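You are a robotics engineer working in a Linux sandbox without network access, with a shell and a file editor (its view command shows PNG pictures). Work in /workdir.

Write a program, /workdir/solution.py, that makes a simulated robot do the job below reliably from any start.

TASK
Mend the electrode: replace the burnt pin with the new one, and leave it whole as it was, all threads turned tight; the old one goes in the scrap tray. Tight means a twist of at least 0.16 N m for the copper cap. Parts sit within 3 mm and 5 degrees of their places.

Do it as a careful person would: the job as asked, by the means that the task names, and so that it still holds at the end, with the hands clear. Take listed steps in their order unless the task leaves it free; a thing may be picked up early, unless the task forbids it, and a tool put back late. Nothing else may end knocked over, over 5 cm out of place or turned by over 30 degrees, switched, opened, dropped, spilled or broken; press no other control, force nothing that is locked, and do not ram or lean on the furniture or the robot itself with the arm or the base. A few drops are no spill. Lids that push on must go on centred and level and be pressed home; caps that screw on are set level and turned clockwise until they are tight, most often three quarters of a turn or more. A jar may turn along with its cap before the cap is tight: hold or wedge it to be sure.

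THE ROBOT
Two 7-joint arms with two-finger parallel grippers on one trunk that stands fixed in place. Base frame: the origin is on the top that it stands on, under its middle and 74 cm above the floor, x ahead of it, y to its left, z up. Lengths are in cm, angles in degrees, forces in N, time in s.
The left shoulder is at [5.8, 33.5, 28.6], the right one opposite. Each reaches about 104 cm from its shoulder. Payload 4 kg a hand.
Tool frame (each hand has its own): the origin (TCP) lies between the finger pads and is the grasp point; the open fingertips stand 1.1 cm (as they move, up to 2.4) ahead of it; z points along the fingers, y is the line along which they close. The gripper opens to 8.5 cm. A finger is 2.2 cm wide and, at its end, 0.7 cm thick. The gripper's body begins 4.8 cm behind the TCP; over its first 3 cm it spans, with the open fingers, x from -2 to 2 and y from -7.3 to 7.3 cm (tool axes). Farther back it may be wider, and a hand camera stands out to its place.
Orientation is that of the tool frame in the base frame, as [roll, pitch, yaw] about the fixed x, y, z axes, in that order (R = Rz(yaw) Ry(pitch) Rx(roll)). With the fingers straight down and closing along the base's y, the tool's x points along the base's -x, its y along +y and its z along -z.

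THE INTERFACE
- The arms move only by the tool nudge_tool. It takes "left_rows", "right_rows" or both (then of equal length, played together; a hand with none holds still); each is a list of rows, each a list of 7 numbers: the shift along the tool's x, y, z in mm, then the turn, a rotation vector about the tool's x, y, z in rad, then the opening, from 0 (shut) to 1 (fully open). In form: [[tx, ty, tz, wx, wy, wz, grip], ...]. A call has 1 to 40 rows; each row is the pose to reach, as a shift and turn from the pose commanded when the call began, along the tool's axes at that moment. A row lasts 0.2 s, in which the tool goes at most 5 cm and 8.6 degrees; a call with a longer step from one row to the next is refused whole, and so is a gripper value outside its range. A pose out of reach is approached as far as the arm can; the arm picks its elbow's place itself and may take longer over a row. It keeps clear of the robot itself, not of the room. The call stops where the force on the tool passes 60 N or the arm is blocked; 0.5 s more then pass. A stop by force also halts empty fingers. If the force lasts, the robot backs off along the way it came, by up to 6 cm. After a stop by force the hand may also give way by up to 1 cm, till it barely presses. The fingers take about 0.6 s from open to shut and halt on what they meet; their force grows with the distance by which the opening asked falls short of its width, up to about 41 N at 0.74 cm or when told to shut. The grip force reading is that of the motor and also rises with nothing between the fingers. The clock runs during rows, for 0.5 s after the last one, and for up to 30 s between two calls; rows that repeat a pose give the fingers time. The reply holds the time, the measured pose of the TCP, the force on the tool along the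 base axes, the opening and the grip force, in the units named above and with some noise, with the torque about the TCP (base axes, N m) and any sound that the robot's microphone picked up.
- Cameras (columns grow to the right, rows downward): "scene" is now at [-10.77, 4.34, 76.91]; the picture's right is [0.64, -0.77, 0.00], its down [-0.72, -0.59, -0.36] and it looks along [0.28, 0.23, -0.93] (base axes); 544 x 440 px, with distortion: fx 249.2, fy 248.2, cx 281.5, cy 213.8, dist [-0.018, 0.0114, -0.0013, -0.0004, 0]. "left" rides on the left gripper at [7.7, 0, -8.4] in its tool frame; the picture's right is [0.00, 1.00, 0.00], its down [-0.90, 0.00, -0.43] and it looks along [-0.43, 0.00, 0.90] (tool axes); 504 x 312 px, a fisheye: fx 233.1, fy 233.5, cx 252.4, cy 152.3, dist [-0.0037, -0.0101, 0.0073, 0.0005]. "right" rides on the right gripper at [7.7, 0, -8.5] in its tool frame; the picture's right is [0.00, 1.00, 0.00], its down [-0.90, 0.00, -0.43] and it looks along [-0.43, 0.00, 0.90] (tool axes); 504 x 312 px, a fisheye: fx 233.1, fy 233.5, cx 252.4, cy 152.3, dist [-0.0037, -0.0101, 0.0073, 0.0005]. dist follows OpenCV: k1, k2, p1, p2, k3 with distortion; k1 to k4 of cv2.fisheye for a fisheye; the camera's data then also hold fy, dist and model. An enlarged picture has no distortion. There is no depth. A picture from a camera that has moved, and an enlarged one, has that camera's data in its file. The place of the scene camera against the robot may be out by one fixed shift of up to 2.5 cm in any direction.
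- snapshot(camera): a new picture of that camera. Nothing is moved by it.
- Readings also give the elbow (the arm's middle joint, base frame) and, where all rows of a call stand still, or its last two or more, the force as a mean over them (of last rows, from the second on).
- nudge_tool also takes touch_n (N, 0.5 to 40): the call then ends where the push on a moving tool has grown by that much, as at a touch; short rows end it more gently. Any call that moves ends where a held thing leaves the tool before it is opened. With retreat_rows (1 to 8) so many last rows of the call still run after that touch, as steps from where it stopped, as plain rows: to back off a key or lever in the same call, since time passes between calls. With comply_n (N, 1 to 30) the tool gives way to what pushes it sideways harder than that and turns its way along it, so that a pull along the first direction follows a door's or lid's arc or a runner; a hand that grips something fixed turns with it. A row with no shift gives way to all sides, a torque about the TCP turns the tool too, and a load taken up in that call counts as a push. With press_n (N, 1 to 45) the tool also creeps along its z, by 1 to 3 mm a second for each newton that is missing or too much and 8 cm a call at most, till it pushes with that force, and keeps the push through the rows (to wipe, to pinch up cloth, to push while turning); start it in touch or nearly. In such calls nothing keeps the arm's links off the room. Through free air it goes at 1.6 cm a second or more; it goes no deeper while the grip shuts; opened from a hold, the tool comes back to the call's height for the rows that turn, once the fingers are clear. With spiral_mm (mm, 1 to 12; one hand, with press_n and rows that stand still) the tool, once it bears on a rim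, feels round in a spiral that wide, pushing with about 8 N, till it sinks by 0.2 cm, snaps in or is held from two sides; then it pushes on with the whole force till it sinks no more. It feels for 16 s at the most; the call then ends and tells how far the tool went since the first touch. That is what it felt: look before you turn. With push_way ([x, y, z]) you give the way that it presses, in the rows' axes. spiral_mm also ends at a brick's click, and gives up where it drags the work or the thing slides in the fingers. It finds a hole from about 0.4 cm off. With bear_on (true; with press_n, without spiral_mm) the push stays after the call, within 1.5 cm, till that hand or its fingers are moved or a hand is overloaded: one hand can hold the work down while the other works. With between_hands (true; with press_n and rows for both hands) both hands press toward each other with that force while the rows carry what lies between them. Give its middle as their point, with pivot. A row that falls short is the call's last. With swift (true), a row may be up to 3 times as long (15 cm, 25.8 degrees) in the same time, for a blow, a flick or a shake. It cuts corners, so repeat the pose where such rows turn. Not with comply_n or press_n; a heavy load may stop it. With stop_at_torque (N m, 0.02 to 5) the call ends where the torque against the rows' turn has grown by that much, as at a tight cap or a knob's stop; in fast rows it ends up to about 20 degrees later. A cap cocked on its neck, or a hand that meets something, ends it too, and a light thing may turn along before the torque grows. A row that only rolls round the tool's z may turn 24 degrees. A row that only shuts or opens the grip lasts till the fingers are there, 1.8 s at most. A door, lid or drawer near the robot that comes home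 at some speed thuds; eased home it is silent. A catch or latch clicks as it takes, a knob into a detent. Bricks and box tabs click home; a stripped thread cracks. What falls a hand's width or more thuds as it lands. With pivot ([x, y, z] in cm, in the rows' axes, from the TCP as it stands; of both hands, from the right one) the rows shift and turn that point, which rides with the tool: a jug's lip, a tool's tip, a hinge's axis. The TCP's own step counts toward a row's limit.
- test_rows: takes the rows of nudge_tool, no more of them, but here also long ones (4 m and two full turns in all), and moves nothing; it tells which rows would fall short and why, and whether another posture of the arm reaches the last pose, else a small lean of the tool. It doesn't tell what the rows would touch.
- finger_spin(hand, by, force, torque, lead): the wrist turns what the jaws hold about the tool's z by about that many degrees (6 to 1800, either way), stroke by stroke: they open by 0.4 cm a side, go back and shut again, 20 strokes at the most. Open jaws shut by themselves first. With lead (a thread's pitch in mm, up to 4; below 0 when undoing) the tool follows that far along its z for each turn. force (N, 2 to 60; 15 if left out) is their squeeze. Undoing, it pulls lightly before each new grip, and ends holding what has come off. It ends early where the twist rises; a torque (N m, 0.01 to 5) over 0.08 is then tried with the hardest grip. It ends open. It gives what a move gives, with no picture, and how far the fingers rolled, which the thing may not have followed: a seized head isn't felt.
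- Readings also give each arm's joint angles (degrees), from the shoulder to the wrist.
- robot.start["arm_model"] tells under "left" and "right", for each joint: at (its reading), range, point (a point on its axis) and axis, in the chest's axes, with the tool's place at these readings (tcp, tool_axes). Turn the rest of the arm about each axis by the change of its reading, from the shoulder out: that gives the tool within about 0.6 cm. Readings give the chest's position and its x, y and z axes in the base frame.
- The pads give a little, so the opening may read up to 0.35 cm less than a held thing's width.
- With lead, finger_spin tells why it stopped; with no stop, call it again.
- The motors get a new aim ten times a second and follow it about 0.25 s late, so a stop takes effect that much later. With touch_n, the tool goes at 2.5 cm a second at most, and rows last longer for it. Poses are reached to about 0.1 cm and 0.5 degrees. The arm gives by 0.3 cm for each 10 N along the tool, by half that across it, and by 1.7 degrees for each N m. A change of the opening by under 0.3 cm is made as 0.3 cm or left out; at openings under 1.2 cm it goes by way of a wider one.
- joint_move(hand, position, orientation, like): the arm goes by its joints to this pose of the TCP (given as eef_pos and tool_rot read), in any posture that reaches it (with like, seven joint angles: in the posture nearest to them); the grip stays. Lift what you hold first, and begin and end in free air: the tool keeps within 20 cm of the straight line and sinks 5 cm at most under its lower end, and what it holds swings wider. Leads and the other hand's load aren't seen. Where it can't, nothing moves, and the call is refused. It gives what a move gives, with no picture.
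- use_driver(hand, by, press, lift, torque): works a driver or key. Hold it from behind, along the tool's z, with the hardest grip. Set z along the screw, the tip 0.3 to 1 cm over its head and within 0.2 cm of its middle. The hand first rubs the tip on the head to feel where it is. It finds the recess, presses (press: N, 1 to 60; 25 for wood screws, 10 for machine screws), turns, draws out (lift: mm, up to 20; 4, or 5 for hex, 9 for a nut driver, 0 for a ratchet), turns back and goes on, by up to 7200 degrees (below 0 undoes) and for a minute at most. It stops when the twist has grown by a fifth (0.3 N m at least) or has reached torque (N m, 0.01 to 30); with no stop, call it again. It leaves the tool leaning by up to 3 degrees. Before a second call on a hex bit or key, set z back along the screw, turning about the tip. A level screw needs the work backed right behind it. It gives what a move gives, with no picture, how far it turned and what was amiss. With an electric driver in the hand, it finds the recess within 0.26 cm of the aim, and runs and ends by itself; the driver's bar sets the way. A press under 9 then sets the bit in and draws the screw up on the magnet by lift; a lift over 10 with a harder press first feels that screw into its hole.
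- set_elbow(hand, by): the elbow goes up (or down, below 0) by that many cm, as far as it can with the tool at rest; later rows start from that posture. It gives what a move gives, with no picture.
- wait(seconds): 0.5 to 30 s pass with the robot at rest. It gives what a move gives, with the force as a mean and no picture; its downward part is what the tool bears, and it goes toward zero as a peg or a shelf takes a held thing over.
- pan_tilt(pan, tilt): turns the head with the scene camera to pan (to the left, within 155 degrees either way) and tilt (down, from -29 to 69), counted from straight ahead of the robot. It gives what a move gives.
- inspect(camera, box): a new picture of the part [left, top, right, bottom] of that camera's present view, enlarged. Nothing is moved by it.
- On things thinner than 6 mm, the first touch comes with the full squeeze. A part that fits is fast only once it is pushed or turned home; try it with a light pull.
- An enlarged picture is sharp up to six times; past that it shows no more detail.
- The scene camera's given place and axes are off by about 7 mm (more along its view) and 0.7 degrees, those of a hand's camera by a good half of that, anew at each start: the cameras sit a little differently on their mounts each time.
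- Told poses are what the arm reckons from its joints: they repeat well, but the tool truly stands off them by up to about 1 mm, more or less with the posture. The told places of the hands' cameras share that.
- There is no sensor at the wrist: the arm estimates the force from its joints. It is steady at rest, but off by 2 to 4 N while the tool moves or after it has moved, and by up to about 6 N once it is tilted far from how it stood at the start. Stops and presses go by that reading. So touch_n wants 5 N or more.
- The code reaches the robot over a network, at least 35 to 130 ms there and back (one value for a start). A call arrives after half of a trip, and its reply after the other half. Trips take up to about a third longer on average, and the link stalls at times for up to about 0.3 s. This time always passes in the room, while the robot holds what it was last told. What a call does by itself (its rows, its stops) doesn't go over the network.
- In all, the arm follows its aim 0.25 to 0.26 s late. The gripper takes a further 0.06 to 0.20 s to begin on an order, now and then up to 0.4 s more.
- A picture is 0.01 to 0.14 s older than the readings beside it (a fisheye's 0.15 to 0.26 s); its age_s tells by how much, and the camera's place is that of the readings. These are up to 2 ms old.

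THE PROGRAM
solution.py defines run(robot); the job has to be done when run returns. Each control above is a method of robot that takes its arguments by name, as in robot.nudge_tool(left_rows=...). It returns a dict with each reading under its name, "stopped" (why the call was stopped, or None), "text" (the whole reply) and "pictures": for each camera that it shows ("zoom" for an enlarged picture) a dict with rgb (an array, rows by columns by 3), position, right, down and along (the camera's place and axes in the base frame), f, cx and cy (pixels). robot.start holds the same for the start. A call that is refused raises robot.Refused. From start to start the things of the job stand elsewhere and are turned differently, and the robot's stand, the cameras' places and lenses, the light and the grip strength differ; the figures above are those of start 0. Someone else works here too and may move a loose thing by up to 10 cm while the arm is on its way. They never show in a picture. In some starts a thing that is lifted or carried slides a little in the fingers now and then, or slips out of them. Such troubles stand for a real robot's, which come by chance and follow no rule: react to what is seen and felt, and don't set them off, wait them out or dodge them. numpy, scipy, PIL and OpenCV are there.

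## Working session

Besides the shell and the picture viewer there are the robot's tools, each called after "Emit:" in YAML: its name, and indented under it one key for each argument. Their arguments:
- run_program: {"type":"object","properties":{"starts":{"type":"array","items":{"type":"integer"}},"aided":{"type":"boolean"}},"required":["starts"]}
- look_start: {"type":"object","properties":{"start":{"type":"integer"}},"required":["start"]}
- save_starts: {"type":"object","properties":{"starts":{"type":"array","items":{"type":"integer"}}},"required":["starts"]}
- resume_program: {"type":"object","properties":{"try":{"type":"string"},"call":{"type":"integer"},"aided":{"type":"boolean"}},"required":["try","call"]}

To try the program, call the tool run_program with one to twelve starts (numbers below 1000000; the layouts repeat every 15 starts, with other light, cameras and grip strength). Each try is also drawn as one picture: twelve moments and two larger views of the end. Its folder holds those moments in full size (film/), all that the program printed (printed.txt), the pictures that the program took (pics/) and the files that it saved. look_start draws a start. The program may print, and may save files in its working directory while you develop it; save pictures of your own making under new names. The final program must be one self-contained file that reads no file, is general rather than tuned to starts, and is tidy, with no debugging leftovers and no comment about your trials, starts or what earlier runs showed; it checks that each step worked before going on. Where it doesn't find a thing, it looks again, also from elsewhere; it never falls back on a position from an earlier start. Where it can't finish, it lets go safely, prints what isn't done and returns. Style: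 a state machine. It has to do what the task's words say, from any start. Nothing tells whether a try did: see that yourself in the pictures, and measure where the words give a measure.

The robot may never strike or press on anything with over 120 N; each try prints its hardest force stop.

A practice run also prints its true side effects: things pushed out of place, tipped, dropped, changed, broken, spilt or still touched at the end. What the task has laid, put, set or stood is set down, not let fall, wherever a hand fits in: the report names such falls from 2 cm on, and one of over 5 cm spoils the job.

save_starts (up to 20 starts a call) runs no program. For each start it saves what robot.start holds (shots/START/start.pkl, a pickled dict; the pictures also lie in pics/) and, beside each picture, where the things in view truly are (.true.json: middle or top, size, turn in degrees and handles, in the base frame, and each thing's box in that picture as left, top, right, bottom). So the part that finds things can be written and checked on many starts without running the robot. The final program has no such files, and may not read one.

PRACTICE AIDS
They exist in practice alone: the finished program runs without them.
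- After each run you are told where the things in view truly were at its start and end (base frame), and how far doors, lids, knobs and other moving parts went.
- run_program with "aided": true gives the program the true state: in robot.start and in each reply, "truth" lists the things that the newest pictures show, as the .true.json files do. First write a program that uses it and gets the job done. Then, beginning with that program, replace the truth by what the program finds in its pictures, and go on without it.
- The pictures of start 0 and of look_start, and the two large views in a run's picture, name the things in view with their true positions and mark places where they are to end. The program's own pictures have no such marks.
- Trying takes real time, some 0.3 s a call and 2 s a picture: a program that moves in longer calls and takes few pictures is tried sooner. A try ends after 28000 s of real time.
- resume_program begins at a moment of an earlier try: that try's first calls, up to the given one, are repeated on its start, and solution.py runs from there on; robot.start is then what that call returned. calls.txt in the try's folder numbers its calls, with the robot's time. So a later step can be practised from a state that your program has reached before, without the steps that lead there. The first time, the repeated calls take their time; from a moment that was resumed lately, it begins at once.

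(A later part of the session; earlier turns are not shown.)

```bash
cd /workdir/dev && sed -n 200,300p src/c_bench.py; cat src/d_arm.py
```

```text
        return sample(self.clearance, cells) - 0.2

    def gaps(self, points, but=None):
        """The least distance of the points from unknown things, each obstacle and the robot."""
        unknown = apart(self.room(points), points[:, 2] - STAND_TOP - 0.2).min()
        return np.array([unknown, *(block.distance(points).min()
                                    for block in self.blocks(but) + ROBOT_BLOCKS)])

    def supports(self, point):
        """The heights of the tops on which a thing at that point may rest."""
        if Block(self.electrode, PLATE, 0.0, 0.0).beside(point) < 0:
            return [PLATE_TOP]
        if self.in_tray(point):
            return [TRAY_FLOOR]
        return [0.0, STAND_TOP] if self.room(point[None]) < 0.0 else [0.0]

    def in_tray(self, point, margin=0.0):
        return self.tray is not None and Block(self.tray, TRAY, 0.0, 0.0).beside(point) < -margin

    def on_electrode(self, pose):
        return np.linalg.norm((pose.p - self.electrode.p)[:2]) < 1.0 and pose.p[2] > PIN_SEAT - 0.5

    def spots(self, but, base):
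        """Roomy places near the electrode, away from the robot and the bench's edge, with costs."""
        gaps = [block.beside(self.CELLS) for block in self.blocks(but)]
        room = np.min([self.depth(self.bare), *gaps], 0)
        from_edge = self.depth(self.depth(self.clearance == 0) < 4.0) - 4.0
        cost = 0.06 * np.linalg.norm(self.CELLS - self.electrode.p, axis=2)
        for distance, keep, weight in (
                (room, 6.0, 1.0), (from_edge, 14.0, 0.2),
                (self.CELLS[..., 0], 9.0, 0.5), (-np.abs(self.CELLS[..., 1]), -28.0, 1.0),
                (np.linalg.norm(self.CELLS, axis=2), 17.0, 0.3),
                (np.linalg.norm(self.CELLS - base, axis=2), 27.0, 0.3),
                (np.linalg.norm(self.CELLS - base * [1, -1, 1], axis=2), 21.0, 0.3)):
            cost += weight * np.maximum(keep - distance, 0.0)
        cost[room < 2.5] = np.inf
        for _ in range(10):
            best = np.unravel_index(np.argmin(cost), cost.shape)
            if np.isfinite(cost[best]):
                yield self.CELLS[best], cost[best]
            cost[np.linalg.norm(self.CELLS - self.CELLS[best], axis=2) < 4.0] = np.inf

    def electrode_shadow(self, view):
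        nipples = box_points(np.array([[-0.7, -3.4, 3.6], [0.7, 3.4, 5.0]]), 2.0)
        return view.shadow([self.electrode(BODY.cloud * [1.1, 1.1, 1.0]), self.electrode(nipples)])


def frame_points(half, height):
    """Points round a rectangle of these half sides."""
    points = lattice(np.linspace(-1, 1, 7), np.linspace(-1, 1, 9), [1.0])
    return points[np.abs(points[:, :2]).max(1) == 1] * [*half, height]


def match_rectangle(view, image, inside, outside, centres):
    """The pose that best puts the inside points on the image's high values, the rest on low."""
    best = None
    for yaw in range(-90, 90, 3):
        R = turn(UP * yaw)
        scores = (view.read(image, centres[:, None] + inside @ R.T).mean(1)
                  - 0.5 * view.read(image, centres[:, None] + outside @ R.T).mean(1))
        if best is None or scores.max() > best[0]:
            best = scores.max(), Pose(centres[np.argmax(scores)], R)
    return best[1]


def plate_pose(view, centre):
    """The electrode's pose at that centre, turned as its plate is."""
    return match_rectangle(view, ~view.green, frame_points(PLATE - 0.4, PLATE_TOP),
                           frame_points(PLATE + 0.8, 1.0), centre[None] * [1, 1, 0])


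TRAY_POINTS = np.vstack([frame_points(TRAY - 0.4, TRAY_TOP), frame_points(TRAY - 0.8, TRAY_FLOOR)])


def tray_evidence(view):
    """For each pixel: 1 if it is red, -1 if it is not, 0 if the hand hides it."""
    return np.where(view.red, 1.0, -1.0) * ~view.hand_shadow()


def tray_shares(view, pose):
    """The shares of a tray at that pose that show red, and that show another colour."""
    seen = view.read(tray_evidence(view), pose(TRAY_POINTS))
    return (seen > 0).mean(), (seen < 0).mean()


def tray_pose(view):
    """The scrap tray's pose, if nearly all of it shows in the view."""
    image = tray_evidence(view)
    for ray, area in view.blobs(image > 0, TRAY_TOP):
        if area < 50:
            continue
        pose = Pose(view.along(ray, 1.5) * [1, 1, 0])
        for half, step in ((4.0, 0.8), (0.8, 0.2)):
            centres = pose.p + lattice(span(half, step), span(half, step), [0.0])
            pose = match_rectangle(view, image, TRAY_POINTS, frame_points(TRAY + 0.9, 1.5), centres)
        if tray_shares(view, pose)[0] > 0.8:
            return pose
    return None


# ------------------------------------------------------------------------------------------ arm

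FULL_OPEN = 8.5
CLEAR_HEIGHT = 24.0


class Setback(Exception):
    """A step did not work out, so that things must be looked at anew."""


def mismatch(a, b):
    """How far apart two tool poses put the TCP and the things near it."""
    points = [[0.0, 0.0, 0.0], [0.0, 0.0, 5.0], [4.0, 0.0, 0.0]]
    return np.linalg.norm(a(points) - b(points), axis=1).max()


def toward_middle(place):
    """The level way from a place to where both arms reach with ease."""
    return unit((np.array([22.0, 0.0, 0.0]) - place) * [1, 1, 0])


def told_place(picture):
    axes = np.array([picture[way] for way in ("right", "down", "along")]).T
    return Pose(picture["position"], turn(turn_of(axes)))


class Arm:
    """One arm with its gripper and camera.

    aim is the pose last commanded; load is the loose part held, grasp its pose in the tool, and
    lean_taken the hand's lean when it took it.
    """

    def __init__(self, robot, name):
        self.robot, self.name, self.base = robot, name, ARM_BASES[name]
        self.side = 1 if name == "right" else -1
        self.reply = robot.start
        self.aim, self.opening = self.tool, FULL_OPEN
        self.load = self.grasp = self.lean_taken = None
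        self.lens = robot.start["pictures"][name]
        self.mount = self.told_mount = self.tool.inverse() @ told_place(self.lens)
        self.calibrated = False

    @property
    def tool(self):
        turned = Rotation.from_euler("xyz", self.reply[self.name + "_tool_rot"], degrees=True)
        return Pose(self.reply[self.name + "_eef_pos"], turned.as_matrix())

    @property
    def width(self):
        return float(self.reply[self.name + "_grip_width"])

    @property
    def joints(self):
        return np.array(self.reply[self.name + "_joint angles"], float)

    @property
    def wrist_flipped(self):
        return abs(self.joints[4]) > 100

    def pose_at(self, joints):
        """The tool's pose at these joint angles."""
        start = self.robot.start
        model = start["arm_model"][self.name]
        chain = Pose(start["chest position"], np.transpose(start["chest axes"]))
        for point, axis, change in zip(model["point"], model["axis"], joints - model["at"]):
            chain = chain @ Pose(point, turn(np.array(axis) * change)) @ Pose(point).inverse()
        return chain @ Pose(model["tcp"], np.transpose(model["tool_axes"]))

    def twist(self, pose):
        """About how far the wrist is wound up at that pose."""
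        return wrap(azimuth_of(pose) - bearing(pose.p - self.base))

    def path(self, start, goal, step=4.0, sweep=8.0):
        """Poses from start to goal that turn the hand the way that its wrist can go."""
        spin = (bearing(goal.p - self.base) + self.twist(goal)
                - bearing(start.p - self.base) - self.twist(start))
        swing = turn_of(turn(-spin * UP) @ goal.R @ start.R.T)
        count = max(np.linalg.norm(goal.p - start.p) / step,
                    (abs(spin) + np.linalg.norm(swing)) / sweep)
        return [Pose(start.p + share * (goal.p - start.p),
                     turn(share * spin * UP) @ turn(share * swing) @ start.R)
                for share in np.linspace(0.0, 1.0, int(count) + 2)[1:]]

    def halfway(self, start, goal):
        """An upright pose between the two that keeps clear of the arm's own base and the mast."""
        place = (start.p + goal.p) / 2
        place[0] = max(place[0], 20.0)
        away = (place - self.base) * [1, 1, 0]
        place += unit(away) * max(32.0 - np.linalg.norm(away), 0.0)
        return Pose(place, tool_axes(bearing(away) + (self.twist(start) + self.twist(goal)) / 2))

    def rows(self, poses):
        steps = [self.aim.inverse() @ pose for pose in poses]
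        rows = [[*10 * step.p, *np.radians(turn_of(step.R)), self.opening / FULL_OPEN]
                for step in steps]
        return {self.name + "_rows": np.array(rows).tolist()}

    def reaches(self, poses):
        """Whether the arm can go through these poses, one after the other."""
        chain = [self.aim]
        for pose in poses:
            chain += self.path(chain[-1], pose, 15.0, 45.0)
        try:
            return "every row is in reach" in self.robot.test_rows(**self.rows(chain[1:]))["text"]
        except self.robot.Refused:
            return False

    def play(self, poses, **options):
        """Goes through the poses in one call; False if it was stopped on the way."""
        start = self.aim
        self.reply = self.robot.nudge_tool(**self.rows(poses), **options)
        self.aim = poses[-1]
        if "on the row's line" in self.reply["text"]:
            way = unit(self.aim.p - start.p)
            self.aim = Pose(start.p + way * (way @ (self.tool.p - start.p)), start.R)
        elif self.reply["stopped"] or "press_n" in options:
            self.aim = self.tool
        self.feel_load()
        return not self.reply["stopped"]

    def feel_load(self):
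        """Raises a setback if the load has gone, once it has had time to come to rest."""
        gone = "left the tool" in self.reply["text"]
        if self.load and (gone or self.width < 0.5 * self.load.width):
            part, self.load = self.load, None
            part.pose, part.lost_at = None, (self.tool @ self.grasp).p
            self.reply = self.robot.wait(seconds=3.0)
            raise Setback(f"the {part.name} slipped out of the fingers")

    def move(self, goal, step=4.0):
        """Goes to the goal through free air.  A small miss is partly made up for in later moves."""
        for _ in range(3):
            poses = self.path(self.aim, goal, step) + [goal, goal]
            for first in range(0, len(poses), 20):
                if not self.play(poses[first:first + 20]):
                    raise Setback(f"the {self.name} arm was stopped: {self.reply['stopped']}")
            if mismatch(self.tool, goal) < 0.22:
                miss = goal.inverse() @ self.tool
                self.aim = goal @ Pose(0.4 * miss.p, turn(0.4 * turn_of(miss.R)))
                return
            self.aim = self.tool
        if mismatch(self.tool, goal) > 0.5:
            raise Setback(f"the {self.name} arm fell short of its aim")

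    def lower(self, goal, force, slack):
        """Goes down to the goal, or to a firm touch; False if that is over slack above it."""
        for _ in range(4):
            before = self.tool.p[2]
            step = max(0.2, (self.aim.p[2] - goal.p[2]) / 30)
            self.play(self.path(self.aim, goal, step), touch_n=force)
            if self.tool.p[2] - goal.p[2] < slack:
                return True
            if before - self.tool.p[2] < 0.15:
                break
        return False

    def roll(self, angle, step=20.0, **options):
        """Turns the hand about its own axis, clockwise from above; False if it was stopped."""
        shares = np.linspace(0.0, 1.0, int(np.ceil(abs(angle) / step)) + 1)[1:]
        return self.play([self.aim.rolled(angle * share) for share in shares], **options)

    def grip(self, opening):
        self.opening = min(opening, FULL_OPEN)
        self.play([self.aim] * 3)

    def rise(self):
        """Goes up clear of the bench, aslant or turning if the arm can't go straight up."""
        top = self.aim.at_height(CLEAR_HEIGHT)
        if self.aim.p[2] < CLEAR_HEIGHT - 0.5:
            goals = [Pose(top.p + toward_middle(top.p) * back, turn(UP * by) @ top.R)
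                     for by in (0, 45, -45, 90, -90) for back in (0.0, 6.0)]
            self.move(next((goal for goal in goals if self.reaches([goal])), goals[0]), 2.5)

    def swing(self, goal, like):
        turned = Rotation.from_matrix(goal.R).as_euler("xyz", degrees=True)
        self.reply = self.robot.joint_move(hand=self.name, position=goal.p.tolist(),
                                           orientation=turned.tolist(), like=like.tolist())
        self.aim = self.tool

    def swing_to(self, place, azimuth):
        """Goes by the joints to a place high over the bench, in the usual elbow-up posture.

        From a posture that is too unlike that for one swing, it goes in short steps.
        """
        self.rise()
        goal = Pose(place, tool_axes(azimuth))
        shoulder, wrist = self.side * bearing(goal.p - self.base), self.side * self.twist(goal)
        like = np.array([shoulder, 20, 0, 90, 0, 70, wrist])
        try:
            self.swing(goal, like)
        except self.robot.Refused:
            for joints in np.linspace(self.joints, like, 9)[1:]:
                with suppress(self.robot.Refused):
                    self.swing(self.pose_at(joints), joints)
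            self.move(goal)

    def make_ready(self):
        self.swing_to([26.0, 0.0, 28.0], 0.0)

    def park(self):
        self.swing_to([30.0, -62.0 * self.side, 34.0], -40.0 * self.side)

    def view(self, picture):
        tool = told_place(picture) @ self.told_mount.inverse()
        return View(picture, tool, self.mount, self.width)

    def snapshot(self):
        return self.view(self.robot.snapshot(camera=self.name)["pictures"][self.name])

    def zoom(self, point, half):
        """An enlarged view of what lies within half cm of the point; None if it is out of sight."""
        wide = View(self.lens, self.tool, self.mount, self.width)
        centre, reach = wide.project(point), max(36.0, half / wide.pixel_size(point))
        if not wide.frames(centre, 15):
            return None
        box = np.clip([centre - reach, centre + reach], 0, wide.size).round().astype(int)
        reply = self.robot.inspect(camera=self.name, box=box.ravel().tolist())
        return self.view(reply["pictures"]["zoom"])

    def calibrate(self):
        """Finds how the camera truly sits on the hand, from the edges of the open fingers."""
        self.grip(FULL_OPEN)
        for _ in range(4):
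            zooms = [self.zoom(self.tool([0.5, side * 4.5, -0.7]), 2.7) for side in (1, -1)]
            views = [View(zoom.picture, Pose(), self.mount, FULL_OPEN) for zoom in zooms]
            shifts = lattice(span(1.2, 0.06), span(1.2, 0.06), span(1.5, 0.15)) @ self.mount.R.T
            spread = [0.5, 0.5, 0.5, 0.4, 0.4, 0.4]
            pads, _ = fit(views, OPEN_PADS, [Pose()], shifts, spread, blur=3.0)
            pads, share = refine(views, OPEN_PADS, pads, spread)
            if share > 0.75:
                self.mount, self.calibrated = pads.inverse() @ self.mount, True
                return
            self.move(self.aim.rolled(-25.0 * self.side))
        raise Setback(f"the {self.name} camera does not show its fingers clearly")
```

```bash
cd /workdir/dev && sed -n 1,400p src/e_job.py
```

```text
# ------------------------------------------------------------------------- looking and handling

# One way to do a step.  make() gives the tool's pose from what is known by then.  The hand needs
# room there at that opening, comes down from rise cm higher, and must manage the poses in then.
Option = namedtuple("Option", "cost make opening rise then", defaults=(0.0, ()))

LOOK_HEIGHT = 18.0
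LEANS = (0, -15, 15, -35, 30, 45, 55)
AS_IT_LAY = 16.0  # the cost of putting a fallen part down no better than it was


def pads_at(R, point, width, contact):
    """The tool pose with that tool point over the point, and the pads' lowest corner as low."""
    lowest = fingertip(width) * R[2, 2] - np.abs(R[2, :2]) @ [1.1, width / 2 + 1.2]
    return Pose([*(point - R @ contact)[:2], point[2] - lowest], R)


def lies(pose):
    return 30 < pose.tilt < 150


def leeway(part, azimuth):
    """The shifts of a grip from that azimuth with which the fingers still take the part."""
    fallen, along = lies(part.pose), span(0.6, 0.6)
    if fallen and azimuth % 180 == 0:
        along = np.arange(0.6, 1.0 - part.hold_lying, -0.6) * heading(azimuth)[0]
    raised = np.arange(0.0, 0.3 * part.width if fallen else 1.9, 0.6)
    return lattice(along, span(0.35, 0.35), raised)


def lean_cost(lean):
    """A cost for leaning the hand so far at the bench, which its camera or its wrist then nears."""
    return np.interp(wrap(lean), [-46, -36, 0, 46, 58], [3.0, 0.8, 0.0, 0.8, 1.5], np.inf, np.inf)


def slant_of(grasp):
    """How far a held part's axis is from pointing back along the fingers."""
    return np.degrees(np.arctan2(grasp.axis[0], -grasp.axis[2]))


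class Handler:
    """Finds, picks up and puts down the loose parts, with one arm at a time."""

    def __init__(self, robot):
        self.arms = [Arm(robot, "right"), Arm(robot, "left")]
        self.arm = self.worker = None
        self.cap = Cap("copper cap")
        self.burnt, self.new = Pin("burnt pin", white=False), Pin("new pin", white=True)
        self.bench = Bench([self.cap, self.burnt, self.new])
        self.failed_grips, self.makeshift = [], False

    def use(self, arm):
        """Parks the other arm and brings this one over the bench."""
        if arm is not self.arm:
            next(other for other in self.arms if other is not arm).park()
            self.arm = arm
            arm.make_ready()
        if not arm.calibrated:
            arm.calibrate()

    # Planning

    def routes(self, goal):
        """Waypoints to the goal: up, across at the lowest height that is clear, and down.

        The first way goes straight across, the second upright and round the front of the robot.
        """
        arm = self.arm
        points = hand_points(round(arm.width, 1))
        if arm.load:
            points = np.vstack([points, arm.grasp(arm.load.shape.cloud)])
        for detour in (False, True):
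            for z in np.arange(goal.p[2], 32.0, 1.5):
                way = [arm.aim.at_height(max(z, arm.aim.p[2])), goal.at_height(z)]
                if detour:
                    first, last = (Pose(pose.p, tool_axes(azimuth_of(pose))) for pose in way)
                    way[1:1] = [first, arm.halfway(first, last), last]
                poses = sum((arm.path(*leg, 2.0, 12.0) for leg in pairwise(way)), way[:1])
                gaps = self.bench.gaps(np.vstack([pose(points) for pose in poses]))
                if gaps[:-len(ROBOT_BLOCKS)].min() > 1.2 and gaps.min() > 0.0:
                    yield way + [goal]
                    break

    def strain(self, pose, points, but):
        """A cost for how near the hand comes to things and how awkward the pose is for the arm."""
        twist, placed = abs(self.arm.twist(pose)), pose(points)
        if twist > 150 or placed[:, 2].min() < 0.1:
            return np.inf
        gaps = self.bench.gaps(placed, but)
        if gaps.min() < 0.1:
            return np.inf
        wrist = np.linalg.norm((pose(-28.0 * UP) - self.arm.base)[:2])
        return ((np.maximum(1.5 - gaps, 0.0) ** 2).sum() + 0.6 * (twist / 150) ** 2
                + np.interp(wrist, [0.0, 25.0, 37.0], [5.6, 0.6, 0.0])
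                + 0.5 * max(10.0 - pose(self.arm.mount.p)[2], 0.0))

    def ranked(self, options, but):
        """Yields the options for which the hand has room, with their poses, the best first.

        Once one has been passed over, those that are much like it go to the back.
        """
        arm, poses = self.arm, [option.make() for option in options]
        marks = np.array([pose([[0.0, 0.0, -28.0], [9.0, 0.0, -9.0]]) for pose in poses])
        costs, weighed = np.array([option.cost for option in options], float), set()
        while np.isfinite(costs).any():
            best = int(np.argmin(costs))
            option, pose = options[best], poses[best]
            if best in weighed:
                yield option, pose
                unlike = np.linalg.norm(marks - marks[best], axis=2).max(1)
                costs += np.where(unlike < 1.5, np.inf, unlike < 6.0)
            else:
                weighed.add(best)
                points = hand_points(round(option.opening, 1), but.width if but else None)
                cost = self.strain(pose, points, but)
                for later in option.then if cost < np.inf else ():
                    cost = max(cost, self.strain(later, points, but))
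                costs[best] += cost + abs(arm.twist(pose) - arm.twist(arm.aim)) / 600

    def go_best(self, options, but=None):
        """Takes the hand to the start of the best option that it can do; None if there is none."""
        arm = self.arm
        if arm.wrist_flipped and abs(lean_of(arm.aim)) < 10:
            arm.make_ready()
        for option, pose in islice(self.ranked(list(options), but), 40):
            for way in self.routes(pose.shifted(UP * option.rise)):
                if arm.reaches([*way, pose, *option.then]):
                    for waypoint in way:
                        if mismatch(arm.aim, waypoint) > 0.15:
                            arm.move(waypoint, 1.5 if waypoint is way[-1] else 2.5)
                    return option
        return None

    def hover(self, place, azimuth=None, height=LOOK_HEIGHT):
        """Brings the camera over a place, on the side of that azimuth if it can; False if not."""
        arm = self.arm
        azimuth = azimuth_of(arm.aim) if azimuth is None else azimuth
        if arm.aim.p[2] < height - 0.5 and not arm.reaches([arm.aim.at_height(height)]):
            arm.make_ready()
        inward = toward_middle(place)
        poses = [(Pose(place + inward * back, tool_axes(azimuth + by)).at_height(height),
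                  abs(by) / 60 + back / 4) for back in (0, 5, 10) for by in range(-180, 180, 30)]
        options = [Option(cost, lambda pose=pose: pose, arm.width) for pose, cost in poses]
        return self.go_best(options) is not None

    def lookouts(self, place):
        """Goes round a place and then all round the electrode, and yields a view at each stop."""
        centre, azimuth = self.bench.electrode.p, azimuth_of(self.arm.aim)
        stops = [(place, azimuth + by, LOOK_HEIGHT) for by in (0, 110, -110)]
        stops += [(centre + 13.0 * heading(way), by, 24.0)
                  for by in (0, 90 * self.arm.side) for way in (90, -90, 180, 0)]
        for stop in stops:
            if self.hover(*stop):
                yield self.glance()

    # Looking

    def glance(self):
        """A wide view, from which the map of the bench and the tray's place are kept up."""
        view, bench = self.arm.snapshot(), self.bench
        if bench.tray is None or tray_shares(view, bench.tray)[1] > 0.12:
            bench.tray = tray_pose(view) or bench.tray
        bench.observe(view)
        return view

    def hiding(self, part):
        others = [(other.shape, other.pose) for other in self.bench.parts
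                  if other.pose and other is not part]
        return others + [(BODY, self.bench.electrode)]

    def copper_blobs(self, view, part, least=0.1):
        """Rays to the copper patches that no known thing accounts for, the likeliest first.

        least is the share of the part's own copper that such a patch must show.
        """
        others = [other.cloud() for other in self.bench.parts if other.pose and other is not part]
        known = view.hand_shadow() | view.shadow(others) | self.bench.electrode_shadow(view)
        ranked = []
        for ray, area in view.blobs(view.copper & ~known, part.heart):
            point, share = view.along(ray, part.heart), area / part.area
            away = np.linalg.norm(point - self.bench.electrode.p)
            if point[0] > -4.0 and away < 40.0 and least < share < 10.0:
                ranked.append((abs(np.log(share)) + away / 20, ray))
        return [ray for _, ray in sorted(ranked, key=lambda item: item[0])]

    def identify(self, part, view, ray):
        """Whether the part rests, one way or another, where that ray of the view comes down."""
        close = self.arm.zoom(view.along(ray, part.heart + 0.5), 5.5)
        if close is None:
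            return False
        tops = {top for z in (1.0, PLATE_TOP + 1.0)
                for top in self.bench.supports(view.along(ray, z))}
        best, best_share = None, GOOD_FIT
        for turns, raised, blur in part.stances():
            shifts = lattice(span(0.9, blur / 40), span(0.9, blur / 40), [0.0])
            for top in tops:
                starts = [part.resting(R, view, ray, top + raised) for R in turns]
                pose, share = fit([close], part.shape, starts, shifts, part.spread(starts[0]),
                                  hiding=self.hiding(part), blur=blur)
                if share > best_share and part.looks_right(close, pose):
                    best, best_share = pose, share
            if best_share > GOOD_FIT + 0.15:
                break
        part.pose = best or part.pose
        return best is not None

    def recheck(self, part):
        """Whether the part is still about where it was; its pose is then made exact."""
        close = self.arm.zoom(part.middle(), 3.6)
        if close is None:
            return False
        shifts = lattice(span(0.5, 0.04), span(0.5, 0.04), [0.0])
        pose, share = fit([close], part.shape, [part.pose], shifts, part.spread(part.pose),
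                          hiding=self.hiding(part))
        if share > GOOD_FIT - 0.1:
            part.pose = pose
        return share > GOOD_FIT - 0.1

    def see_on_electrode(self, part):
        """Whether the part sits on the electrode, seated or not; its pose is then made exact."""
        seat = self.bench.electrode.p + UP * part.seat
        close = self.arm.zoom(seat + UP * 2.5, 3.8)
        if close is None:
            return False
        for turns, shifts, blur in part.perches():
            starts = [Pose(seat, R) for R in turns]
            pose, share = fit([close], part.shape, starts, shifts, part.spread(starts[0]),
                              hiding=self.hiding(part), blur=blur)
            if share > GOOD_FIT and part.looks_right(close, pose):
                part.pose = pose
                return True
        return False

    def spot(self, part, view):
        """Whether the part can be made out from where the hand is now."""
        place = part.pose.p if part.pose else part.lost_at
        if part.pose and not self.bench.on_electrode(part.pose):
            if self.recheck(part):
                return True
        elif place is not None and np.linalg.norm((place - self.bench.electrode.p)[:2]) < 7.0:
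            if self.see_on_electrode(part):
                return True
        part.pose, part.lost_at = None, place
        return any(self.identify(part, view, ray) for ray in self.copper_blobs(view, part)[:3])

    def find(self, part):
        place = part.pose.p if part.pose else part.lost_at
        views = self.lookouts(self.bench.electrode.p if place is None else place)
        if not any(self.spot(part, view) for view in views):
            raise Setback(f"the {part.name} is nowhere to be seen")

    def find_tray(self):
        place = (self.bench.tray or self.bench.electrode).p
        for view in self.lookouts(place):
            pose = tray_pose(view)
            if pose:
                self.bench.tray = pose
                return view
        raise Setback("the scrap tray is nowhere to be seen")

    def see_grasp(self):
        """Measures how the load sits in the fingers now, as it may have slid."""
        arm = self.arm
        if not self.makeshift:
            close = arm.zoom((arm.tool @ arm.grasp)(UP * arm.load.shape.length / 2), 3.4)
            arm.grasp = close.tool.inverse() @ arm.load.in_fingers(close, close.tool @ arm.grasp)

    # Picking up

    def grip_pose(self, part, azimuth, lean, aside=(0.0, 0.0, 0.0), cant=0.0):
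        """The tool pose for a grip, moved aside and canted toward one finger.

        The azimuth counts from the part's direction.
        """
        pose, shape = part.pose, part.shape
        width = shape.length if lies(pose) and azimuth % 180 == 90 else part.width
        facing = azimuth + (bearing(pose.axis) if lies(pose) else pose.yaw)
        R = tool_axes(facing, lean) @ turn([cant, 0.0, 0.0])
        if lies(pose):
            along = shape.length / 2 if azimuth % 180 else part.hold_lying
            point = pose(UP * along) - UP * 0.8 * shape.radius.max()
            contact = [-np.clip(R[2, 0] / 0.3, -1, 1) * 1.1, 0.0, fingertip(width)]
        else:
            point = pose(UP * (part.hold_upright if pose.tilt < 90 else 2.3))
            contact = [0.0, 0.0, fingertip(width) - 1.0]
        return pads_at(R, point + turn(UP * facing) @ aside, width, contact)

    def grips(self, part, askew):
        """The ways to take the part.  A fallen one is best taken aslant, to be stood up.

        Askew grips are for where the others have no room, and serve only to move the part clear.
        """
        cloud, middle = part.cloud(), part.middle()
        step = 30 if askew else 180 if lies(part.pose) else part.symmetry
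        holds = [(azimuth, aside) for azimuth in range(0, 360, step)
                 for aside in (leeway(part, azimuth) if askew else np.zeros((1, 3)))]
        for (azimuth, aside), lean, cant in product(holds, LEANS, (0, -15, 15) if askew else (0,)):
            make = partial(self.grip_pose, part, azimuth, lean, aside, cant)
            pose = make()
            slant = 0.0 if askew or part is self.burnt else slant_of(pose.inverse() @ part.pose)
            later = min(more + lean_cost(slant - tilt) for tilt, more in part.rests.items())
            sight = self.bench.electrode.inverse()(segment(pose(self.arm.mount.p), middle, 15)[0])
            blind = BODY.holds(sight, -1.0).any() and not self.bench.on_electrode(part.pose)
            failures = sum(mismatch(pose, other) < 1.0 for other in self.failed_grips)
            cost = (lean_cost(lean) + min(later, AS_IT_LAY) + min(abs(slant), 40.0) / 25
                    + np.linalg.norm(aside) + abs(cant) / 5 + (askew and azimuth % 90 > 0)
                    + 1.5 * blind + 3.0 * failures)
            opening = max(np.ptp(cloud @ pose.R[:, 1]) + 1.2, part.width + 1.7)
            rise = max(cloud[:, 2].max() + 1.5 - pose(UP * fingertip(part.width))[2], 3.0) + 1.0
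            yield Option(cost, make, opening, rise, [pose.shifted(UP * 9.0)])

    def hold(self, part):
        """Takes note that the shut fingers hold the part, which they centre and square."""
        arm = self.arm
        grasp = arm.tool.inverse() @ part.pose
        if not self.makeshift:
            spin = 30.0 if arm.width > part.width + 0.25 else 0.0
            R = turn([0.0, -slant_of(grasp), 0.0]) @ np.diag([1.0, -1.0, -1.0]) @ turn(UP * spin)
            grasp = Pose(grasp.p * [1, 0, 1], R)
        arm.load, arm.grasp, arm.lean_taken, part.pose = part, grasp, lean_of(arm.tool), None

    def pick_up(self, part):
        """Takes the part from where it was just seen; False if this arm can't get at it."""
        arm, on_electrode = self.arm, self.bench.on_electrode(part.pose)
        arm.grip(part.width + 1.7)
        plain = self.go_best(self.grips(part, askew=False), part)
        option = plain or self.go_best(self.grips(part, askew=True), part)
        if option is None:
            return False
        self.makeshift = plain is None
        self.failed_grips.append(option.make())
        if option.opening > arm.opening:
            arm.grip(option.opening)
        if not on_electrode and not self.recheck(part):
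            raise Setback(f"the {part.name} is no longer where it was")
        arm.move(option.make().shifted(UP * (option.rise - 1.0)), 1.5)
        if not arm.lower(option.make(), 8.0, 0.25):
            raise Setback(f"the hand met something on its way down to the {part.name}")
        if not on_electrode and lean_of(arm.aim) > -20 and not self.recheck(part):
            raise Setback(f"the {part.name} is no longer where it was")
        if mismatch(arm.tool, option.make()) > 0.12:
            arm.move(option.make(), 0.3)
        arm.grip(0.0)
        if not 0.75 * part.width < arm.width < option.opening - 0.5:
            raise Setback(f"the fingers missed the {part.name}")
        self.failed_grips.clear()
        self.hold(part)
        self.lift((PIN_TOP if part is self.cap else NECK_TOP) if on_electrode else 2.0)
        return True

    def lift(self, top):
        """Draws the load slowly straight up till it is well above that height."""
        arm = self.arm
        lowest = (arm.aim @ arm.grasp)(arm.load.shape.cloud)[:, 2].min()
        arm.move(arm.aim.shifted(UP * max(top + 1.6 - lowest, 1.0)), 0.7)
        self.see_grasp()

    # Putting down

    def put_pose(self, point, azimuth, tilt):
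        """The tool pose that rests the load at the point, tilted toward the azimuth."""
        shape = self.arm.load.shape
        R = tool_axes(azimuth, slant_of(self.arm.grasp) - tilt)
        load = Pose(R=R) @ self.arm.grasp
        middle = load(UP * shape.length / 2) if lies(load) else load.p
        return Pose([*(point - middle)[:2], point[2] - load(shape.cloud)[:, 2].min()], R)

    def puts(self, point, tilts, rise, cost=0.0, azimuths=range(0, 360, 20)):
        """The ways to put the load at the point; tilts gives each allowed tilt its cost."""
        for tilt, more in tilts.items():
            total = cost + more + lean_cost(slant_of(self.arm.grasp) - tilt)
            for azimuth in azimuths if total < np.inf else ():
                make = partial(self.put_pose, point, azimuth, tilt)
                yield Option(total, make, self.arm.width + 1.5, rise)

    def carry(self, options):
        """Brings the load over its place and returns the option taken."""
        option = self.go_best(options)
        if option is None:
            raise Setback(f"there is no way to put the {self.arm.load.name} down")
        self.see_grasp()
        return option

    def touch_down(self, option, near, force):
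        """Lines the load up near its place and lowers it; False if it stays well above that."""
        arm, goal = self.arm, option.make()
        arm.move(goal.shifted(UP * near), 1.0)
        slack = 0.45 if arm.load is self.cap else 0.8
        if arm.lower(goal.shifted(UP * -0.2), force, slack):
            return True
        self.see_grasp()
        return arm.tool.p[2] - option.make().p[2] < (2.5 if self.makeshift else slack - 0.2)

    def let_go(self):
        """Opens the fingers and draws the hand up out of the way."""
        arm = self.arm
        if arm.load:
            arm.load.pose, arm.load = arm.tool @ arm.grasp, None
```

```bash
cd /workdir/dev && sed -n 400,760p src/e_job.py
```

```text
            arm.load.pose, arm.load = arm.tool @ arm.grasp, None
        arm.grip(arm.width + 1.5)
        arm.move(arm.aim.shifted(UP * 5.0), 1.0)

    def set_down(self):
        """Puts the load on a free spot: standing if it can, else with its top to the front."""
        arm, part, options = self.arm, self.arm.load, []
        tilts = {slant_of(arm.grasp) - arm.lean_taken: AS_IT_LAY}
        if not self.makeshift:
            tilts.update(part.rests)
        for spot, cost in self.bench.spots(part, self.worker.base):
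            for option in self.puts(spot, tilts, 4.5, cost):
                pose = option.make() @ arm.grasp
                turned_away = lies(pose) * (1.0 - pose.axis[0])
                options.append(option._replace(cost=option.cost + 4.0 * turned_away))
        if not self.touch_down(self.carry(options), 3.0 if self.makeshift else 1.2, 6.0):
            self.bench.mark_taken((arm.tool @ arm.grasp).p)
            raise Setback(f"the {part.name} met something above the bench")
        self.let_go()
        if part.pose.tilt < 10:
            part.pose = Pose(part.pose.p * [1, 1, 0], turn(UP * part.pose.yaw))
        else:
            part.pose, part.lost_at = None, part.middle()


# ---------------------------------------------------------------------------- the state machine

class Job(Handler):
    """Each state is a method that does one step and returns the name of the next state.

    survey, measure, unscrew, stow_cap, take_burnt, scrap, take_new, insert, take_cap, put_cap,
    tighten, finish: that is the order when all goes well.  The states that take a part begin by
    looking where it is, and each state that puts one down leads back there to have that checked.
    After a setback, recover names the state to go on with.
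    """

    AFTER_SETBACK = {"stow_cap": "unscrew", "scrap": "take_burnt", "insert": "take_new",
                     "put_cap": "take_cap", "tighten": "take_cap"}
    MAX_VISITS = 12

    def __init__(self, robot):
        super().__init__(robot)
        self.cap_yaw = None
        self.scrapped = self.seated = self.tight = False

    def survey(self):
        self.use(self.arms[0])
        for y, azimuth in ((8, 0), (-10, 0), (22, 0), (8, 70), (-8, 70)):
            place = np.array([21.0, y, 0.0])
            if self.hover(place, azimuth, 26.0) and self.spot_electrode(self.glance()):
                break
        else:
            raise Setback("the electrode is nowhere to be seen")
        if self.bench.tray is None:
            self.find_tray()
        self.worker = max(self.arms, key=lambda arm: min(
            np.linalg.norm(self.bench.electrode.p - arm.base) - 5.0,
            np.linalg.norm(self.bench.tray.p - arm.base)))
        return "measure"

    def spot_electrode(self, view):
        blobs = view.blobs(view.copper & ~view.hand_shadow(), 7.0)
        for ray, area in sorted(blobs, key=lambda blob: abs(np.log(blob[1] / 18.0)))[:3]:
            point = view.along(ray, 7.0)
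            close = self.arm.zoom(point, 6.0) if area > 6.0 and point[0] > 3.0 else None
            if close:
                shifts = lattice(span(2.5, 0.06), span(2.5, 0.06), [0.0])
                starts = [Pose(point * [1, 1, 0])]
                pose, share = fit([close], WHOLE, starts, shifts, [0.5, 0.5, 0, 0, 0, 0])
                if share > GOOD_FIT:
                    self.place_electrode(plate_pose(view, pose.p))
                    return True
        return False

    def place_electrode(self, pose):
        self.bench.electrode = pose
        self.cap.pose, self.burnt.pose = pose.shifted(UP * CAP_SEAT), pose.shifted(UP * PIN_SEAT)

    def measure(self):
        """Fixes the electrode's axis from three sides, and makes sure that the new pin is there."""
        self.use(self.worker)
        electrode, places = self.bench.electrode, []
        middle = bearing(electrode.p - self.arm.base)
        starts = [Pose(self.cap.pose.p, R) for R in self.cap.spins()]
        shifts = lattice(span(0.6, 0.04), span(0.6, 0.04), [0.0])
        for by in (-120, 0, 120):
            there = self.hover(electrode.p, middle + by * self.arm.side, 16.0)
            close = self.arm.zoom(electrode.p + UP * 8.0, 3.8) if there else None
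            if close:
                pose, share = fit([close], CAP, starts, shifts, [0.5, 0.5, 0.02, 0.0, 0.0, 3.0],
                                  hiding=self.hiding(self.cap))
                if share > GOOD_FIT:
                    places.append(pose.p * [1, 1, 0])
                    self.cap_yaw = pose.yaw
                view = self.glance()
                if self.new.pose is None:
                    self.spot(self.new, view)
        if not places:
            return "survey"
        self.place_electrode(Pose(np.mean(places, axis=0), electrode.R))
        if self.new.pose is None:
            self.find(self.new)
        return "unscrew"

    def straddle_cap(self, stroke):
        """Lowers the open fingers beside two flats of the cap, where such strokes are free."""
        arm, cap = self.arm, self.cap
        cap.pose = Pose(self.bench.electrode.p + UP * cap.pose.p[2], turn(UP * cap.pose.yaw))
        arm.grip(4.5)
        starts = [self.grip_pose(cap, azimuth, 0.0) for azimuth in range(0, 360, 60)]
        option = self.go_best([Option(0.0, lambda start=start: start, 4.5, 6.5,
                                      [start.rolled(stroke * share) for share in (0.33, 0.67, 1.0)])
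                               for start in starts if abs(arm.twist(start) - stroke) < 150], cap)
        if option is None:
            raise Setback("the hand can't turn round the cap")
        arm.move(option.make().shifted(UP * 3.2), 1.5)
        if not arm.lower(option.make(), 8.0, 0.25):
            raise Setback("the hand met something on its way down to the cap")

    def grip_flats(self, opening):
        self.arm.grip(opening)
        if abs(self.arm.width - self.cap.width) > 0.15:
            raise Setback("the fingers are not on the cap's flats")

    def unscrew(self):
        """Turns the cap back, stroke by stroke, till it follows a light pull."""
        self.use(self.worker)
        self.find(self.cap)
        if not self.bench.on_electrode(self.cap.pose):
            return "take_burnt"
        if self.cap.pose.p[2] > THREAD_START + 0.35:
            self.fetch(self.cap)
            return "stow_cap"
        arm = self.arm
        self.straddle_cap(-120.0)
        for _ in range(15):
            self.grip_flats(0.0)
            low = arm.tool.p[2]
            if not arm.roll(-120.0):
                raise Setback("the cap does not turn")
            turned = arm.aim
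            arm.play([turned.shifted(UP * 0.4)] * 3)
            if arm.tool.p[2] - low > 0.3:
                self.cap.pose = arm.tool @ Pose(UP * (fingertip(arm.width) + self.cap.hold_upright),
                                                np.diag([1.0, -1.0, -1.0]))
                self.makeshift = False
                self.hold(self.cap)
                self.lift(PIN_TOP)
                return "stow_cap"
            arm.play([turned.shifted(UP * PITCH / 3)])
            arm.grip(4.5)
            arm.roll(120.0)
        raise Setback("the cap does not come off")

    def stow_cap(self):
        self.set_down()
        return "take_burnt"

    def fetch(self, part):
        """Picks the part up, with the other arm if the working one can't get at it."""
        for arm in sorted(self.arms, key=lambda arm: arm is not self.worker):
            if arm is not self.arm:
                self.use(arm)
                self.find(part)
            if self.pick_up(part):
                return
        raise Setback(f"neither hand can get at the {part.name}")

    def must_regrip(self):
        """Whether the load is in the wrong hand, or sits too badly in it to be fitted."""
        arm = self.arm
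        return (arm is not self.worker or abs(slant_of(arm.grasp)) > 37 or self.makeshift
                or abs(arm.width - arm.load.width) > 0.15)

    def scrap_in_tray(self):
        """Whether a look into the tray shows a pin's collar lying there."""
        view = self.find_tray()
        rays = self.copper_blobs(view, self.burnt, 0.6)
        return any(self.bench.in_tray(view.along(ray, 1.1), 0.7) for ray in rays)

    def take_burnt(self):
        self.use(self.worker)
        if self.burnt.pose is None and self.scrap_in_tray():
            self.scrapped = True
            return "finish" if self.tight else "take_new"
        self.scrapped = False
        self.find(self.burnt)
        self.fetch(self.burnt)
        return "scrap"

    def scrap(self):
        """Rests the burnt pin on the tray's floor, lying or well tilted, and lets go."""
        if self.makeshift:
            self.set_down()
            return "take_burnt"
        self.find_tray()
        tray = self.bench.tray
        tilts = {90: 0.0, -90: 0.0, 70: 0.3, -70: 0.3, 50: 0.5, -50: 0.5, 40: 1.2, -40: 1.2}
        options = []
        for along in (0.0, -2.0, 2.0):
            options += self.puts(tray([0.0, along, TRAY_FLOOR]), tilts, 5.0, abs(along) / 6)
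        option = self.carry(options)
        red, other = tray_shares(self.arm.snapshot(), tray)
        if other > 0.35 * (red + other):
            raise Setback("the scrap tray is no longer where it was")
        if not self.touch_down(option, 1.0, 6.0):
            raise Setback("the burnt pin met something above the tray's floor")
        self.let_go()
        self.burnt.pose, self.burnt.lost_at = None, tray.p
        return "take_burnt"

    def take_new(self):
        self.use(self.worker)
        self.find(self.new)
        pose = self.new.pose
        self.seated = self.bench.on_electrode(pose) and pose.p[2] < PIN_SEAT + 0.3 and pose.tilt < 5
        if self.seated:
            return "take_cap"
        self.fetch(self.new)
        return "insert"

    def put_on_electrode(self, height, clear):
        """Lowers the load down the electrode's axis to that height, feeling for it if it sticks."""
        arm, part = self.arm, self.arm.load
        if self.must_regrip():
            self.set_down()
            return
        azimuths = self.cap_yaw + np.arange(0, 360, part.symmetry)
        place, near = self.bench.electrode.p + UP * height, clear + 0.6 - height
        option = self.carry(self.puts(place, {0: 0.0}, near + 1.4, azimuths=azimuths))
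        for spiral in (1.5, 2.0, 3.0, 5.0):
            if self.touch_down(option, near, 7.0):
                break
            down = (arm.aim.R.T @ -UP).tolist()
            arm.play([arm.aim] * 2, press_n=10.0, spiral_mm=spiral, push_way=down)
            self.see_grasp()
            near = arm.tool.p[2] - option.make().p[2] + 0.4
            if near < 0.75:
                break
            arm.move(arm.aim.shifted(UP * 0.4), 0.4)
        else:
            self.makeshift = True
            self.lift(clear)
            self.remeasure()
            raise Setback(f"the {part.name} does not go down on the electrode")
        self.let_go()

    def remeasure(self):
        """Fixes the electrode's axis anew from beside it, with the arm as it is now."""
        arm, electrode = self.arm, self.bench.electrode
        arm.move(arm.aim.shifted(-3.5 * heading(azimuth_of(arm.aim))), 2.0)
        close = arm.zoom(electrode.p + UP * 7.0, 3.8)
        hiding = [(arm.load.shape, arm.tool @ arm.grasp)] + self.hiding(None)[:-1]
        shifts = lattice(span(0.4, 0.03), span(0.4, 0.03), [0.0])
        pose, share = fit([close], BODY, [electrode], shifts, [0.3, 0.3, 0, 0, 0, 0], hiding=hiding)
        if share > GOOD_FIT:
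            self.bench.electrode = pose

    def insert(self):
        self.put_on_electrode(PIN_SEAT, NECK_TOP)
        return "take_new"

    def take_cap(self):
        self.use(self.worker)
        self.find(self.cap)
        pose = self.cap.pose
        level = pose.p[2] < THREAD_START + 0.35 and pose.tilt < 3
        if self.bench.on_electrode(pose) and (level or pose.p[2] < THREAD_START - 0.05):
            return "tighten"
        self.fetch(self.cap)
        return "put_cap"

    def put_cap(self):
        self.put_on_electrode(THREAD_START, PIN_TOP)
        return "take_cap"

    def meets_resistance(self, angle, flats):
        """Turns the cap on; True once it holds so fast that its corners wedge the jaws apart.

        Against a squeeze of about 18 N that takes 0.3 N m, well over the twist that is asked.
        """
        arm, wedged = self.arm, flats + 0.05
        end = azimuth_of(arm.aim) - angle
        for _ in range(6):
            left = wrap(azimuth_of(arm.aim) - end)
            if left < 2.0 or arm.width >= wedged:
                break
            if not arm.roll(left, 10.0, stop_at_torque=0.4) and arm.width < wedged:
                arm.roll(4.0, 2.0)
        return arm.width >= wedged

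    def tighten(self):
        """Screws the cap on till it resists.  It is tight if it is then down on its seat."""
        arm, foot, flats = self.arm, self.cap.pose.p[2], np.inf
        self.straddle_cap(120.0)
        for _ in range(12):
            self.grip_flats(2.7)
            arm.play([arm.aim.shifted(UP * -0.12)])
            flats = min(flats, arm.width)
            resisted = self.meets_resistance(120.0, flats)
            if resisted:
                break
            sunk = np.clip(foot - CAP_SEAT, 0.0, PITCH / 3)
            foot -= sunk
            arm.play([arm.aim.shifted(UP * (0.12 - sunk))])
            arm.grip(4.5)
            arm.roll(-120.0)
        self.let_go()
        self.find(self.cap)
        self.tight = resisted and self.cap.pose.p[2] < CAP_SEAT + 0.2
        return "take_burnt" if self.tight else "unscrew" if resisted else "take_cap"

    def finish(self):
        self.arm.rise()
        print("Done: the new pin is in, the cap is tight and the burnt pin lies in the scrap tray.")
        return None

    def recover(self, state):
        """Frees the fingers unless they carry something, and names the state to go on with."""
        arm = self.arm
        if arm and arm.load:
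            if arm.load is self.cap:
                return "put_cap" if self.seated else "stow_cap"
            return "insert" if arm.load is self.new else "scrap"
        if arm and arm.opening < arm.width - 0.1:
            self.let_go()
        return self.AFTER_SETBACK.get(state, state)

    def give_up(self, robot):
        """Puts down what is held, draws the hand back and tells what is left to do."""
        for _ in range(3 if self.arm else 0):
            try:
                if self.arm.load:
                    self.set_down()
                self.arm.rise()
                break
            except (Setback, robot.Refused) as trouble:
                print(f"While stopping: {trouble}")
                self.makeshift = True
        steps = {"the burnt pin is not in the scrap tray": self.scrapped,
                 "the new pin is not in the electrode": self.seated,
                 "the cap is not screwed on tight": self.tight}
        print("Not finished: " + "; ".join(step for step, done in steps.items() if not done) + ".")


def run(robot):
    job = Job(robot)
    state, failed, visits = "survey", False, Counter()
    while state:
        visits[state] += 1
        if visits[state] > job.MAX_VISITS:
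            job.give_up(robot)
            return
        try:
            if failed:
                failed, state = False, job.recover(state)
            state = getattr(job, state)()
        except (Setback, robot.Refused) as trouble:
            print(f"{state}: {trouble}")
            failed = True
```

```bash
cd /workdir/dev && diff -r bak/v6 src; cat mk.sh ed.py
```

```text
diff -r bak/v6/a_geometry.py src/a_geometry.py
7a8
> from contextlib import suppress
diff -r bak/v6/c_bench.py src/c_bench.py
77,79c77,82
<         """The ways it can rest (standing, lying, propped), as turns and their coarseness."""
<         yield self.spins(), 2.5
<         yield [turn(UP * yaw) @ turn([90.0, 0.0, 0.0]) for yaw in range(0, 360, 4)], 2.5
---
>         """The ways it can rest: standing, lying, propped up, or wedged above what is under it.
> 
>         Each comes as the turns to try, how far it is raised, and the coarseness of the search.
>         """
>         yield self.spins(), 0.0, 2.5
>         yield [turn(UP * yaw) @ turn([90.0, 0.0, 0.0]) for yaw in range(0, 360, 4)], 0.0, 2.5
81,83c84,87
<             yield [spin @ turn([180.0, 0.0, 0.0]) for spin in self.spins()], 2.5
<         yield [turn(UP * yaw) @ turn([tilt, 0.0, 0.0]) for tilt in range(15, 180, 15) if tilt != 90
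<                for yaw in range(0, 360, 12)], 5.0
---
>             yield [spin @ turn([180.0, 0.0, 0.0]) for spin in self.spins()], 0.0, 2.5
>         for raised, spin in product((0.0, 0.7, 1.4), self.spins()[::6]):
>             yield [turn(UP * yaw) @ turn([tilt, 0.0, 0.0]) @ spin for tilt in range(15, 180, 15)
>                    if tilt != 90 for yaw in range(0, 360, 12)], raised, 5.0
diff -r bak/v6/d_arm.py src/d_arm.py
55a56,59
>     def joints(self):
>         return np.array(self.reply[self.name + "_joint angles"], float)
> 
>     @property
57c61,70
<         return abs(self.reply[self.name + "_joint angles"][4]) > 100
---
>         return abs(self.joints[4]) > 100
> 
>     def pose_at(self, joints):
>         """The tool's pose at these joint angles."""
>         start = self.robot.start
>         model = start["arm_model"][self.name]
>         chain = Pose(start["chest position"], np.transpose(start["chest axes"]))
>         for point, axis, change in zip(model["point"], model["axis"], joints - model["at"]):
>             chain = chain @ Pose(point, turn(np.array(axis) * change)) @ Pose(point).inverse()
>         return chain @ Pose(model["tcp"], np.transpose(model["tool_axes"]))
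163a177,182
>     def swing(self, goal, like):
>         turned = Rotation.from_matrix(goal.R).as_euler("xyz", degrees=True)
>         self.reply = self.robot.joint_move(hand=self.name, position=goal.p.tolist(),
>                                            orientation=turned.tolist(), like=like.tolist())
>         self.aim = self.tool
> 
165c184,187
<         """Goes by the joints to a place high over the bench, in the usual elbow-up posture."""
---
>         """Goes by the joints to a place high over the bench, in the usual elbow-up posture.
> 
>         From a posture that is too unlike that for one swing, it goes in short steps.
>         """
170d191
<         turned = Rotation.from_matrix(goal.R).as_euler("xyz", degrees=True)
172,174c193
<             self.reply = self.robot.joint_move(hand=self.name, position=goal.p.tolist(),
<                                                orientation=turned.tolist(), like=like.tolist())
<             self.aim = self.tool
---
>             self.swing(goal, like)
175a195,197
>             for joints in np.linspace(self.joints, like, 9)[1:]:
>                 with suppress(self.robot.Refused):
>                     self.swing(self.pose_at(joints), joints)
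diff -r bak/v6/e_job.py src/e_job.py
16c16
<     lowest = fingertip(width) * R[2, 2] - 1.1 * abs(R[2, 0])
---
>     lowest = fingertip(width) * R[2, 2] - np.abs(R[2, :2]) @ [1.1, width / 2 + 1.2]
23a24,32
> def leeway(part, azimuth):
>     """The shifts of a grip from that azimuth with which the fingers still take the part."""
>     fallen, along = lies(part.pose), span(0.6, 0.6)
>     if fallen and azimuth % 180 == 0:
>         along = np.arange(0.6, 1.0 - part.hold_lying, -0.6) * heading(azimuth)[0]
>     raised = np.arange(0.0, 0.3 * part.width if fallen else 1.9, 0.6)
>     return lattice(along, span(0.35, 0.35), raised)
> 
> 
87c96,97
<                 + 0.2 * max(25.0 - wrist, 0.0) + 0.5 * max(10.0 - pose(self.arm.mount.p)[2], 0.0))
---
>                 + np.interp(wrist, [0.0, 25.0, 37.0], [5.6, 0.6, 0.0])
>                 + 0.5 * max(10.0 - pose(self.arm.mount.p)[2], 0.0))
186c196
<         for turns, blur in part.stances():
---
>         for turns, raised, blur in part.stances():
189c199
<                 starts = [part.resting(R, view, ray, top) for R in turns]
---
>                 starts = [part.resting(R, view, ray, top + raised) for R in turns]
262,263c272,276
<     def grip_pose(self, part, azimuth, lean, aside=(0.0, 0.0, 0.0)):
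<         """The tool pose for a grip, moved aside; the azimuth counts from the part's direction."""
---
>     def grip_pose(self, part, azimuth, lean, aside=(0.0, 0.0, 0.0), cant=0.0):
>         """The tool pose for a grip, moved aside and canted toward one finger.
> 
>         The azimuth counts from the part's direction.
>         """
267c280
<         R = tool_axes(facing, lean)
---
>         R = tool_axes(facing, lean) @ turn([cant, 0.0, 0.0])
282,288c295,300
<         cloud, middle, fallen = part.cloud(), part.middle(), lies(part.pose)
<         azimuths, asides = range(0, 360, 180 if fallen else part.symmetry), np.zeros((1, 3))
<         if askew:
<             raised = np.arange(0.0, 0.3 * part.width if fallen else 1.9, 0.6)
<             azimuths, asides = range(0, 360, 30), lattice(span(0.6, 0.6), span(0.35, 0.35), raised)
<         for azimuth, lean, aside in product(azimuths, LEANS, asides):
<             make = partial(self.grip_pose, part, azimuth, lean, aside)
---
>         cloud, middle = part.cloud(), part.middle()
>         step = 30 if askew else 180 if lies(part.pose) else part.symmetry
>         holds = [(azimuth, aside) for azimuth in range(0, 360, step)
>                  for aside in (leeway(part, azimuth) if askew else np.zeros((1, 3)))]
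>         for (azimuth, aside), lean, cant in product(holds, LEANS, (0, -15, 15) if askew else (0,)):
>             make = partial(self.grip_pose, part, azimuth, lean, aside, cant)
293a306
>             failures = sum(mismatch(pose, other) < 1.0 for other in self.failed_grips)
295,296c308,309
<                     + 1.5 * blind + np.linalg.norm(aside) + (askew and azimuth % 90 > 0)
<                     + 3.0 * sum(mismatch(pose, other) < 1.0 for other in self.failed_grips))
---
>                     + np.linalg.norm(aside) + abs(cant) / 5 + (askew and azimuth % 90 > 0)
>                     + 1.5 * blind + 3.0 * failures)
473,474c486,488
<             if self.hover(electrode.p, middle + by * self.arm.side, 16.0):
<                 close = self.arm.zoom(electrode.p + UP * 8.0, 3.8)
---
>             there = self.hover(electrode.p, middle + by * self.arm.side, 16.0)
>             close = self.arm.zoom(electrode.p + UP * 8.0, 3.8) if there else None
>             if close:
#!/bin/bash
cd /workdir/dev
if [ "$1" = final ]; then cat src/[a-e]_*.py > ../solution.py
elif [ "$1" = drop ]; then (cat src/[a-e]_*.py debug.py; sed "s/^DROPS = .*/DROPS = dict(cap=$2, burnt=$3, new=$4)/" drop.py) > ../solution.py
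else cat src/[a-e]_*.py debug.py > ../solution.py; fi
python -c "compile(open('../solution.py').read(),'s','exec')"; wc -l ../solution.py
def sub(p,a,b,n=1):
    p='/workdir/dev/src/'+p; s=open(p).read()
    assert s.count(a)>=1,(p,a)
    assert n!=1 or s.count(a)==1,('many',p,a)
    open(p,'w').write(s.replace(a,b))
```

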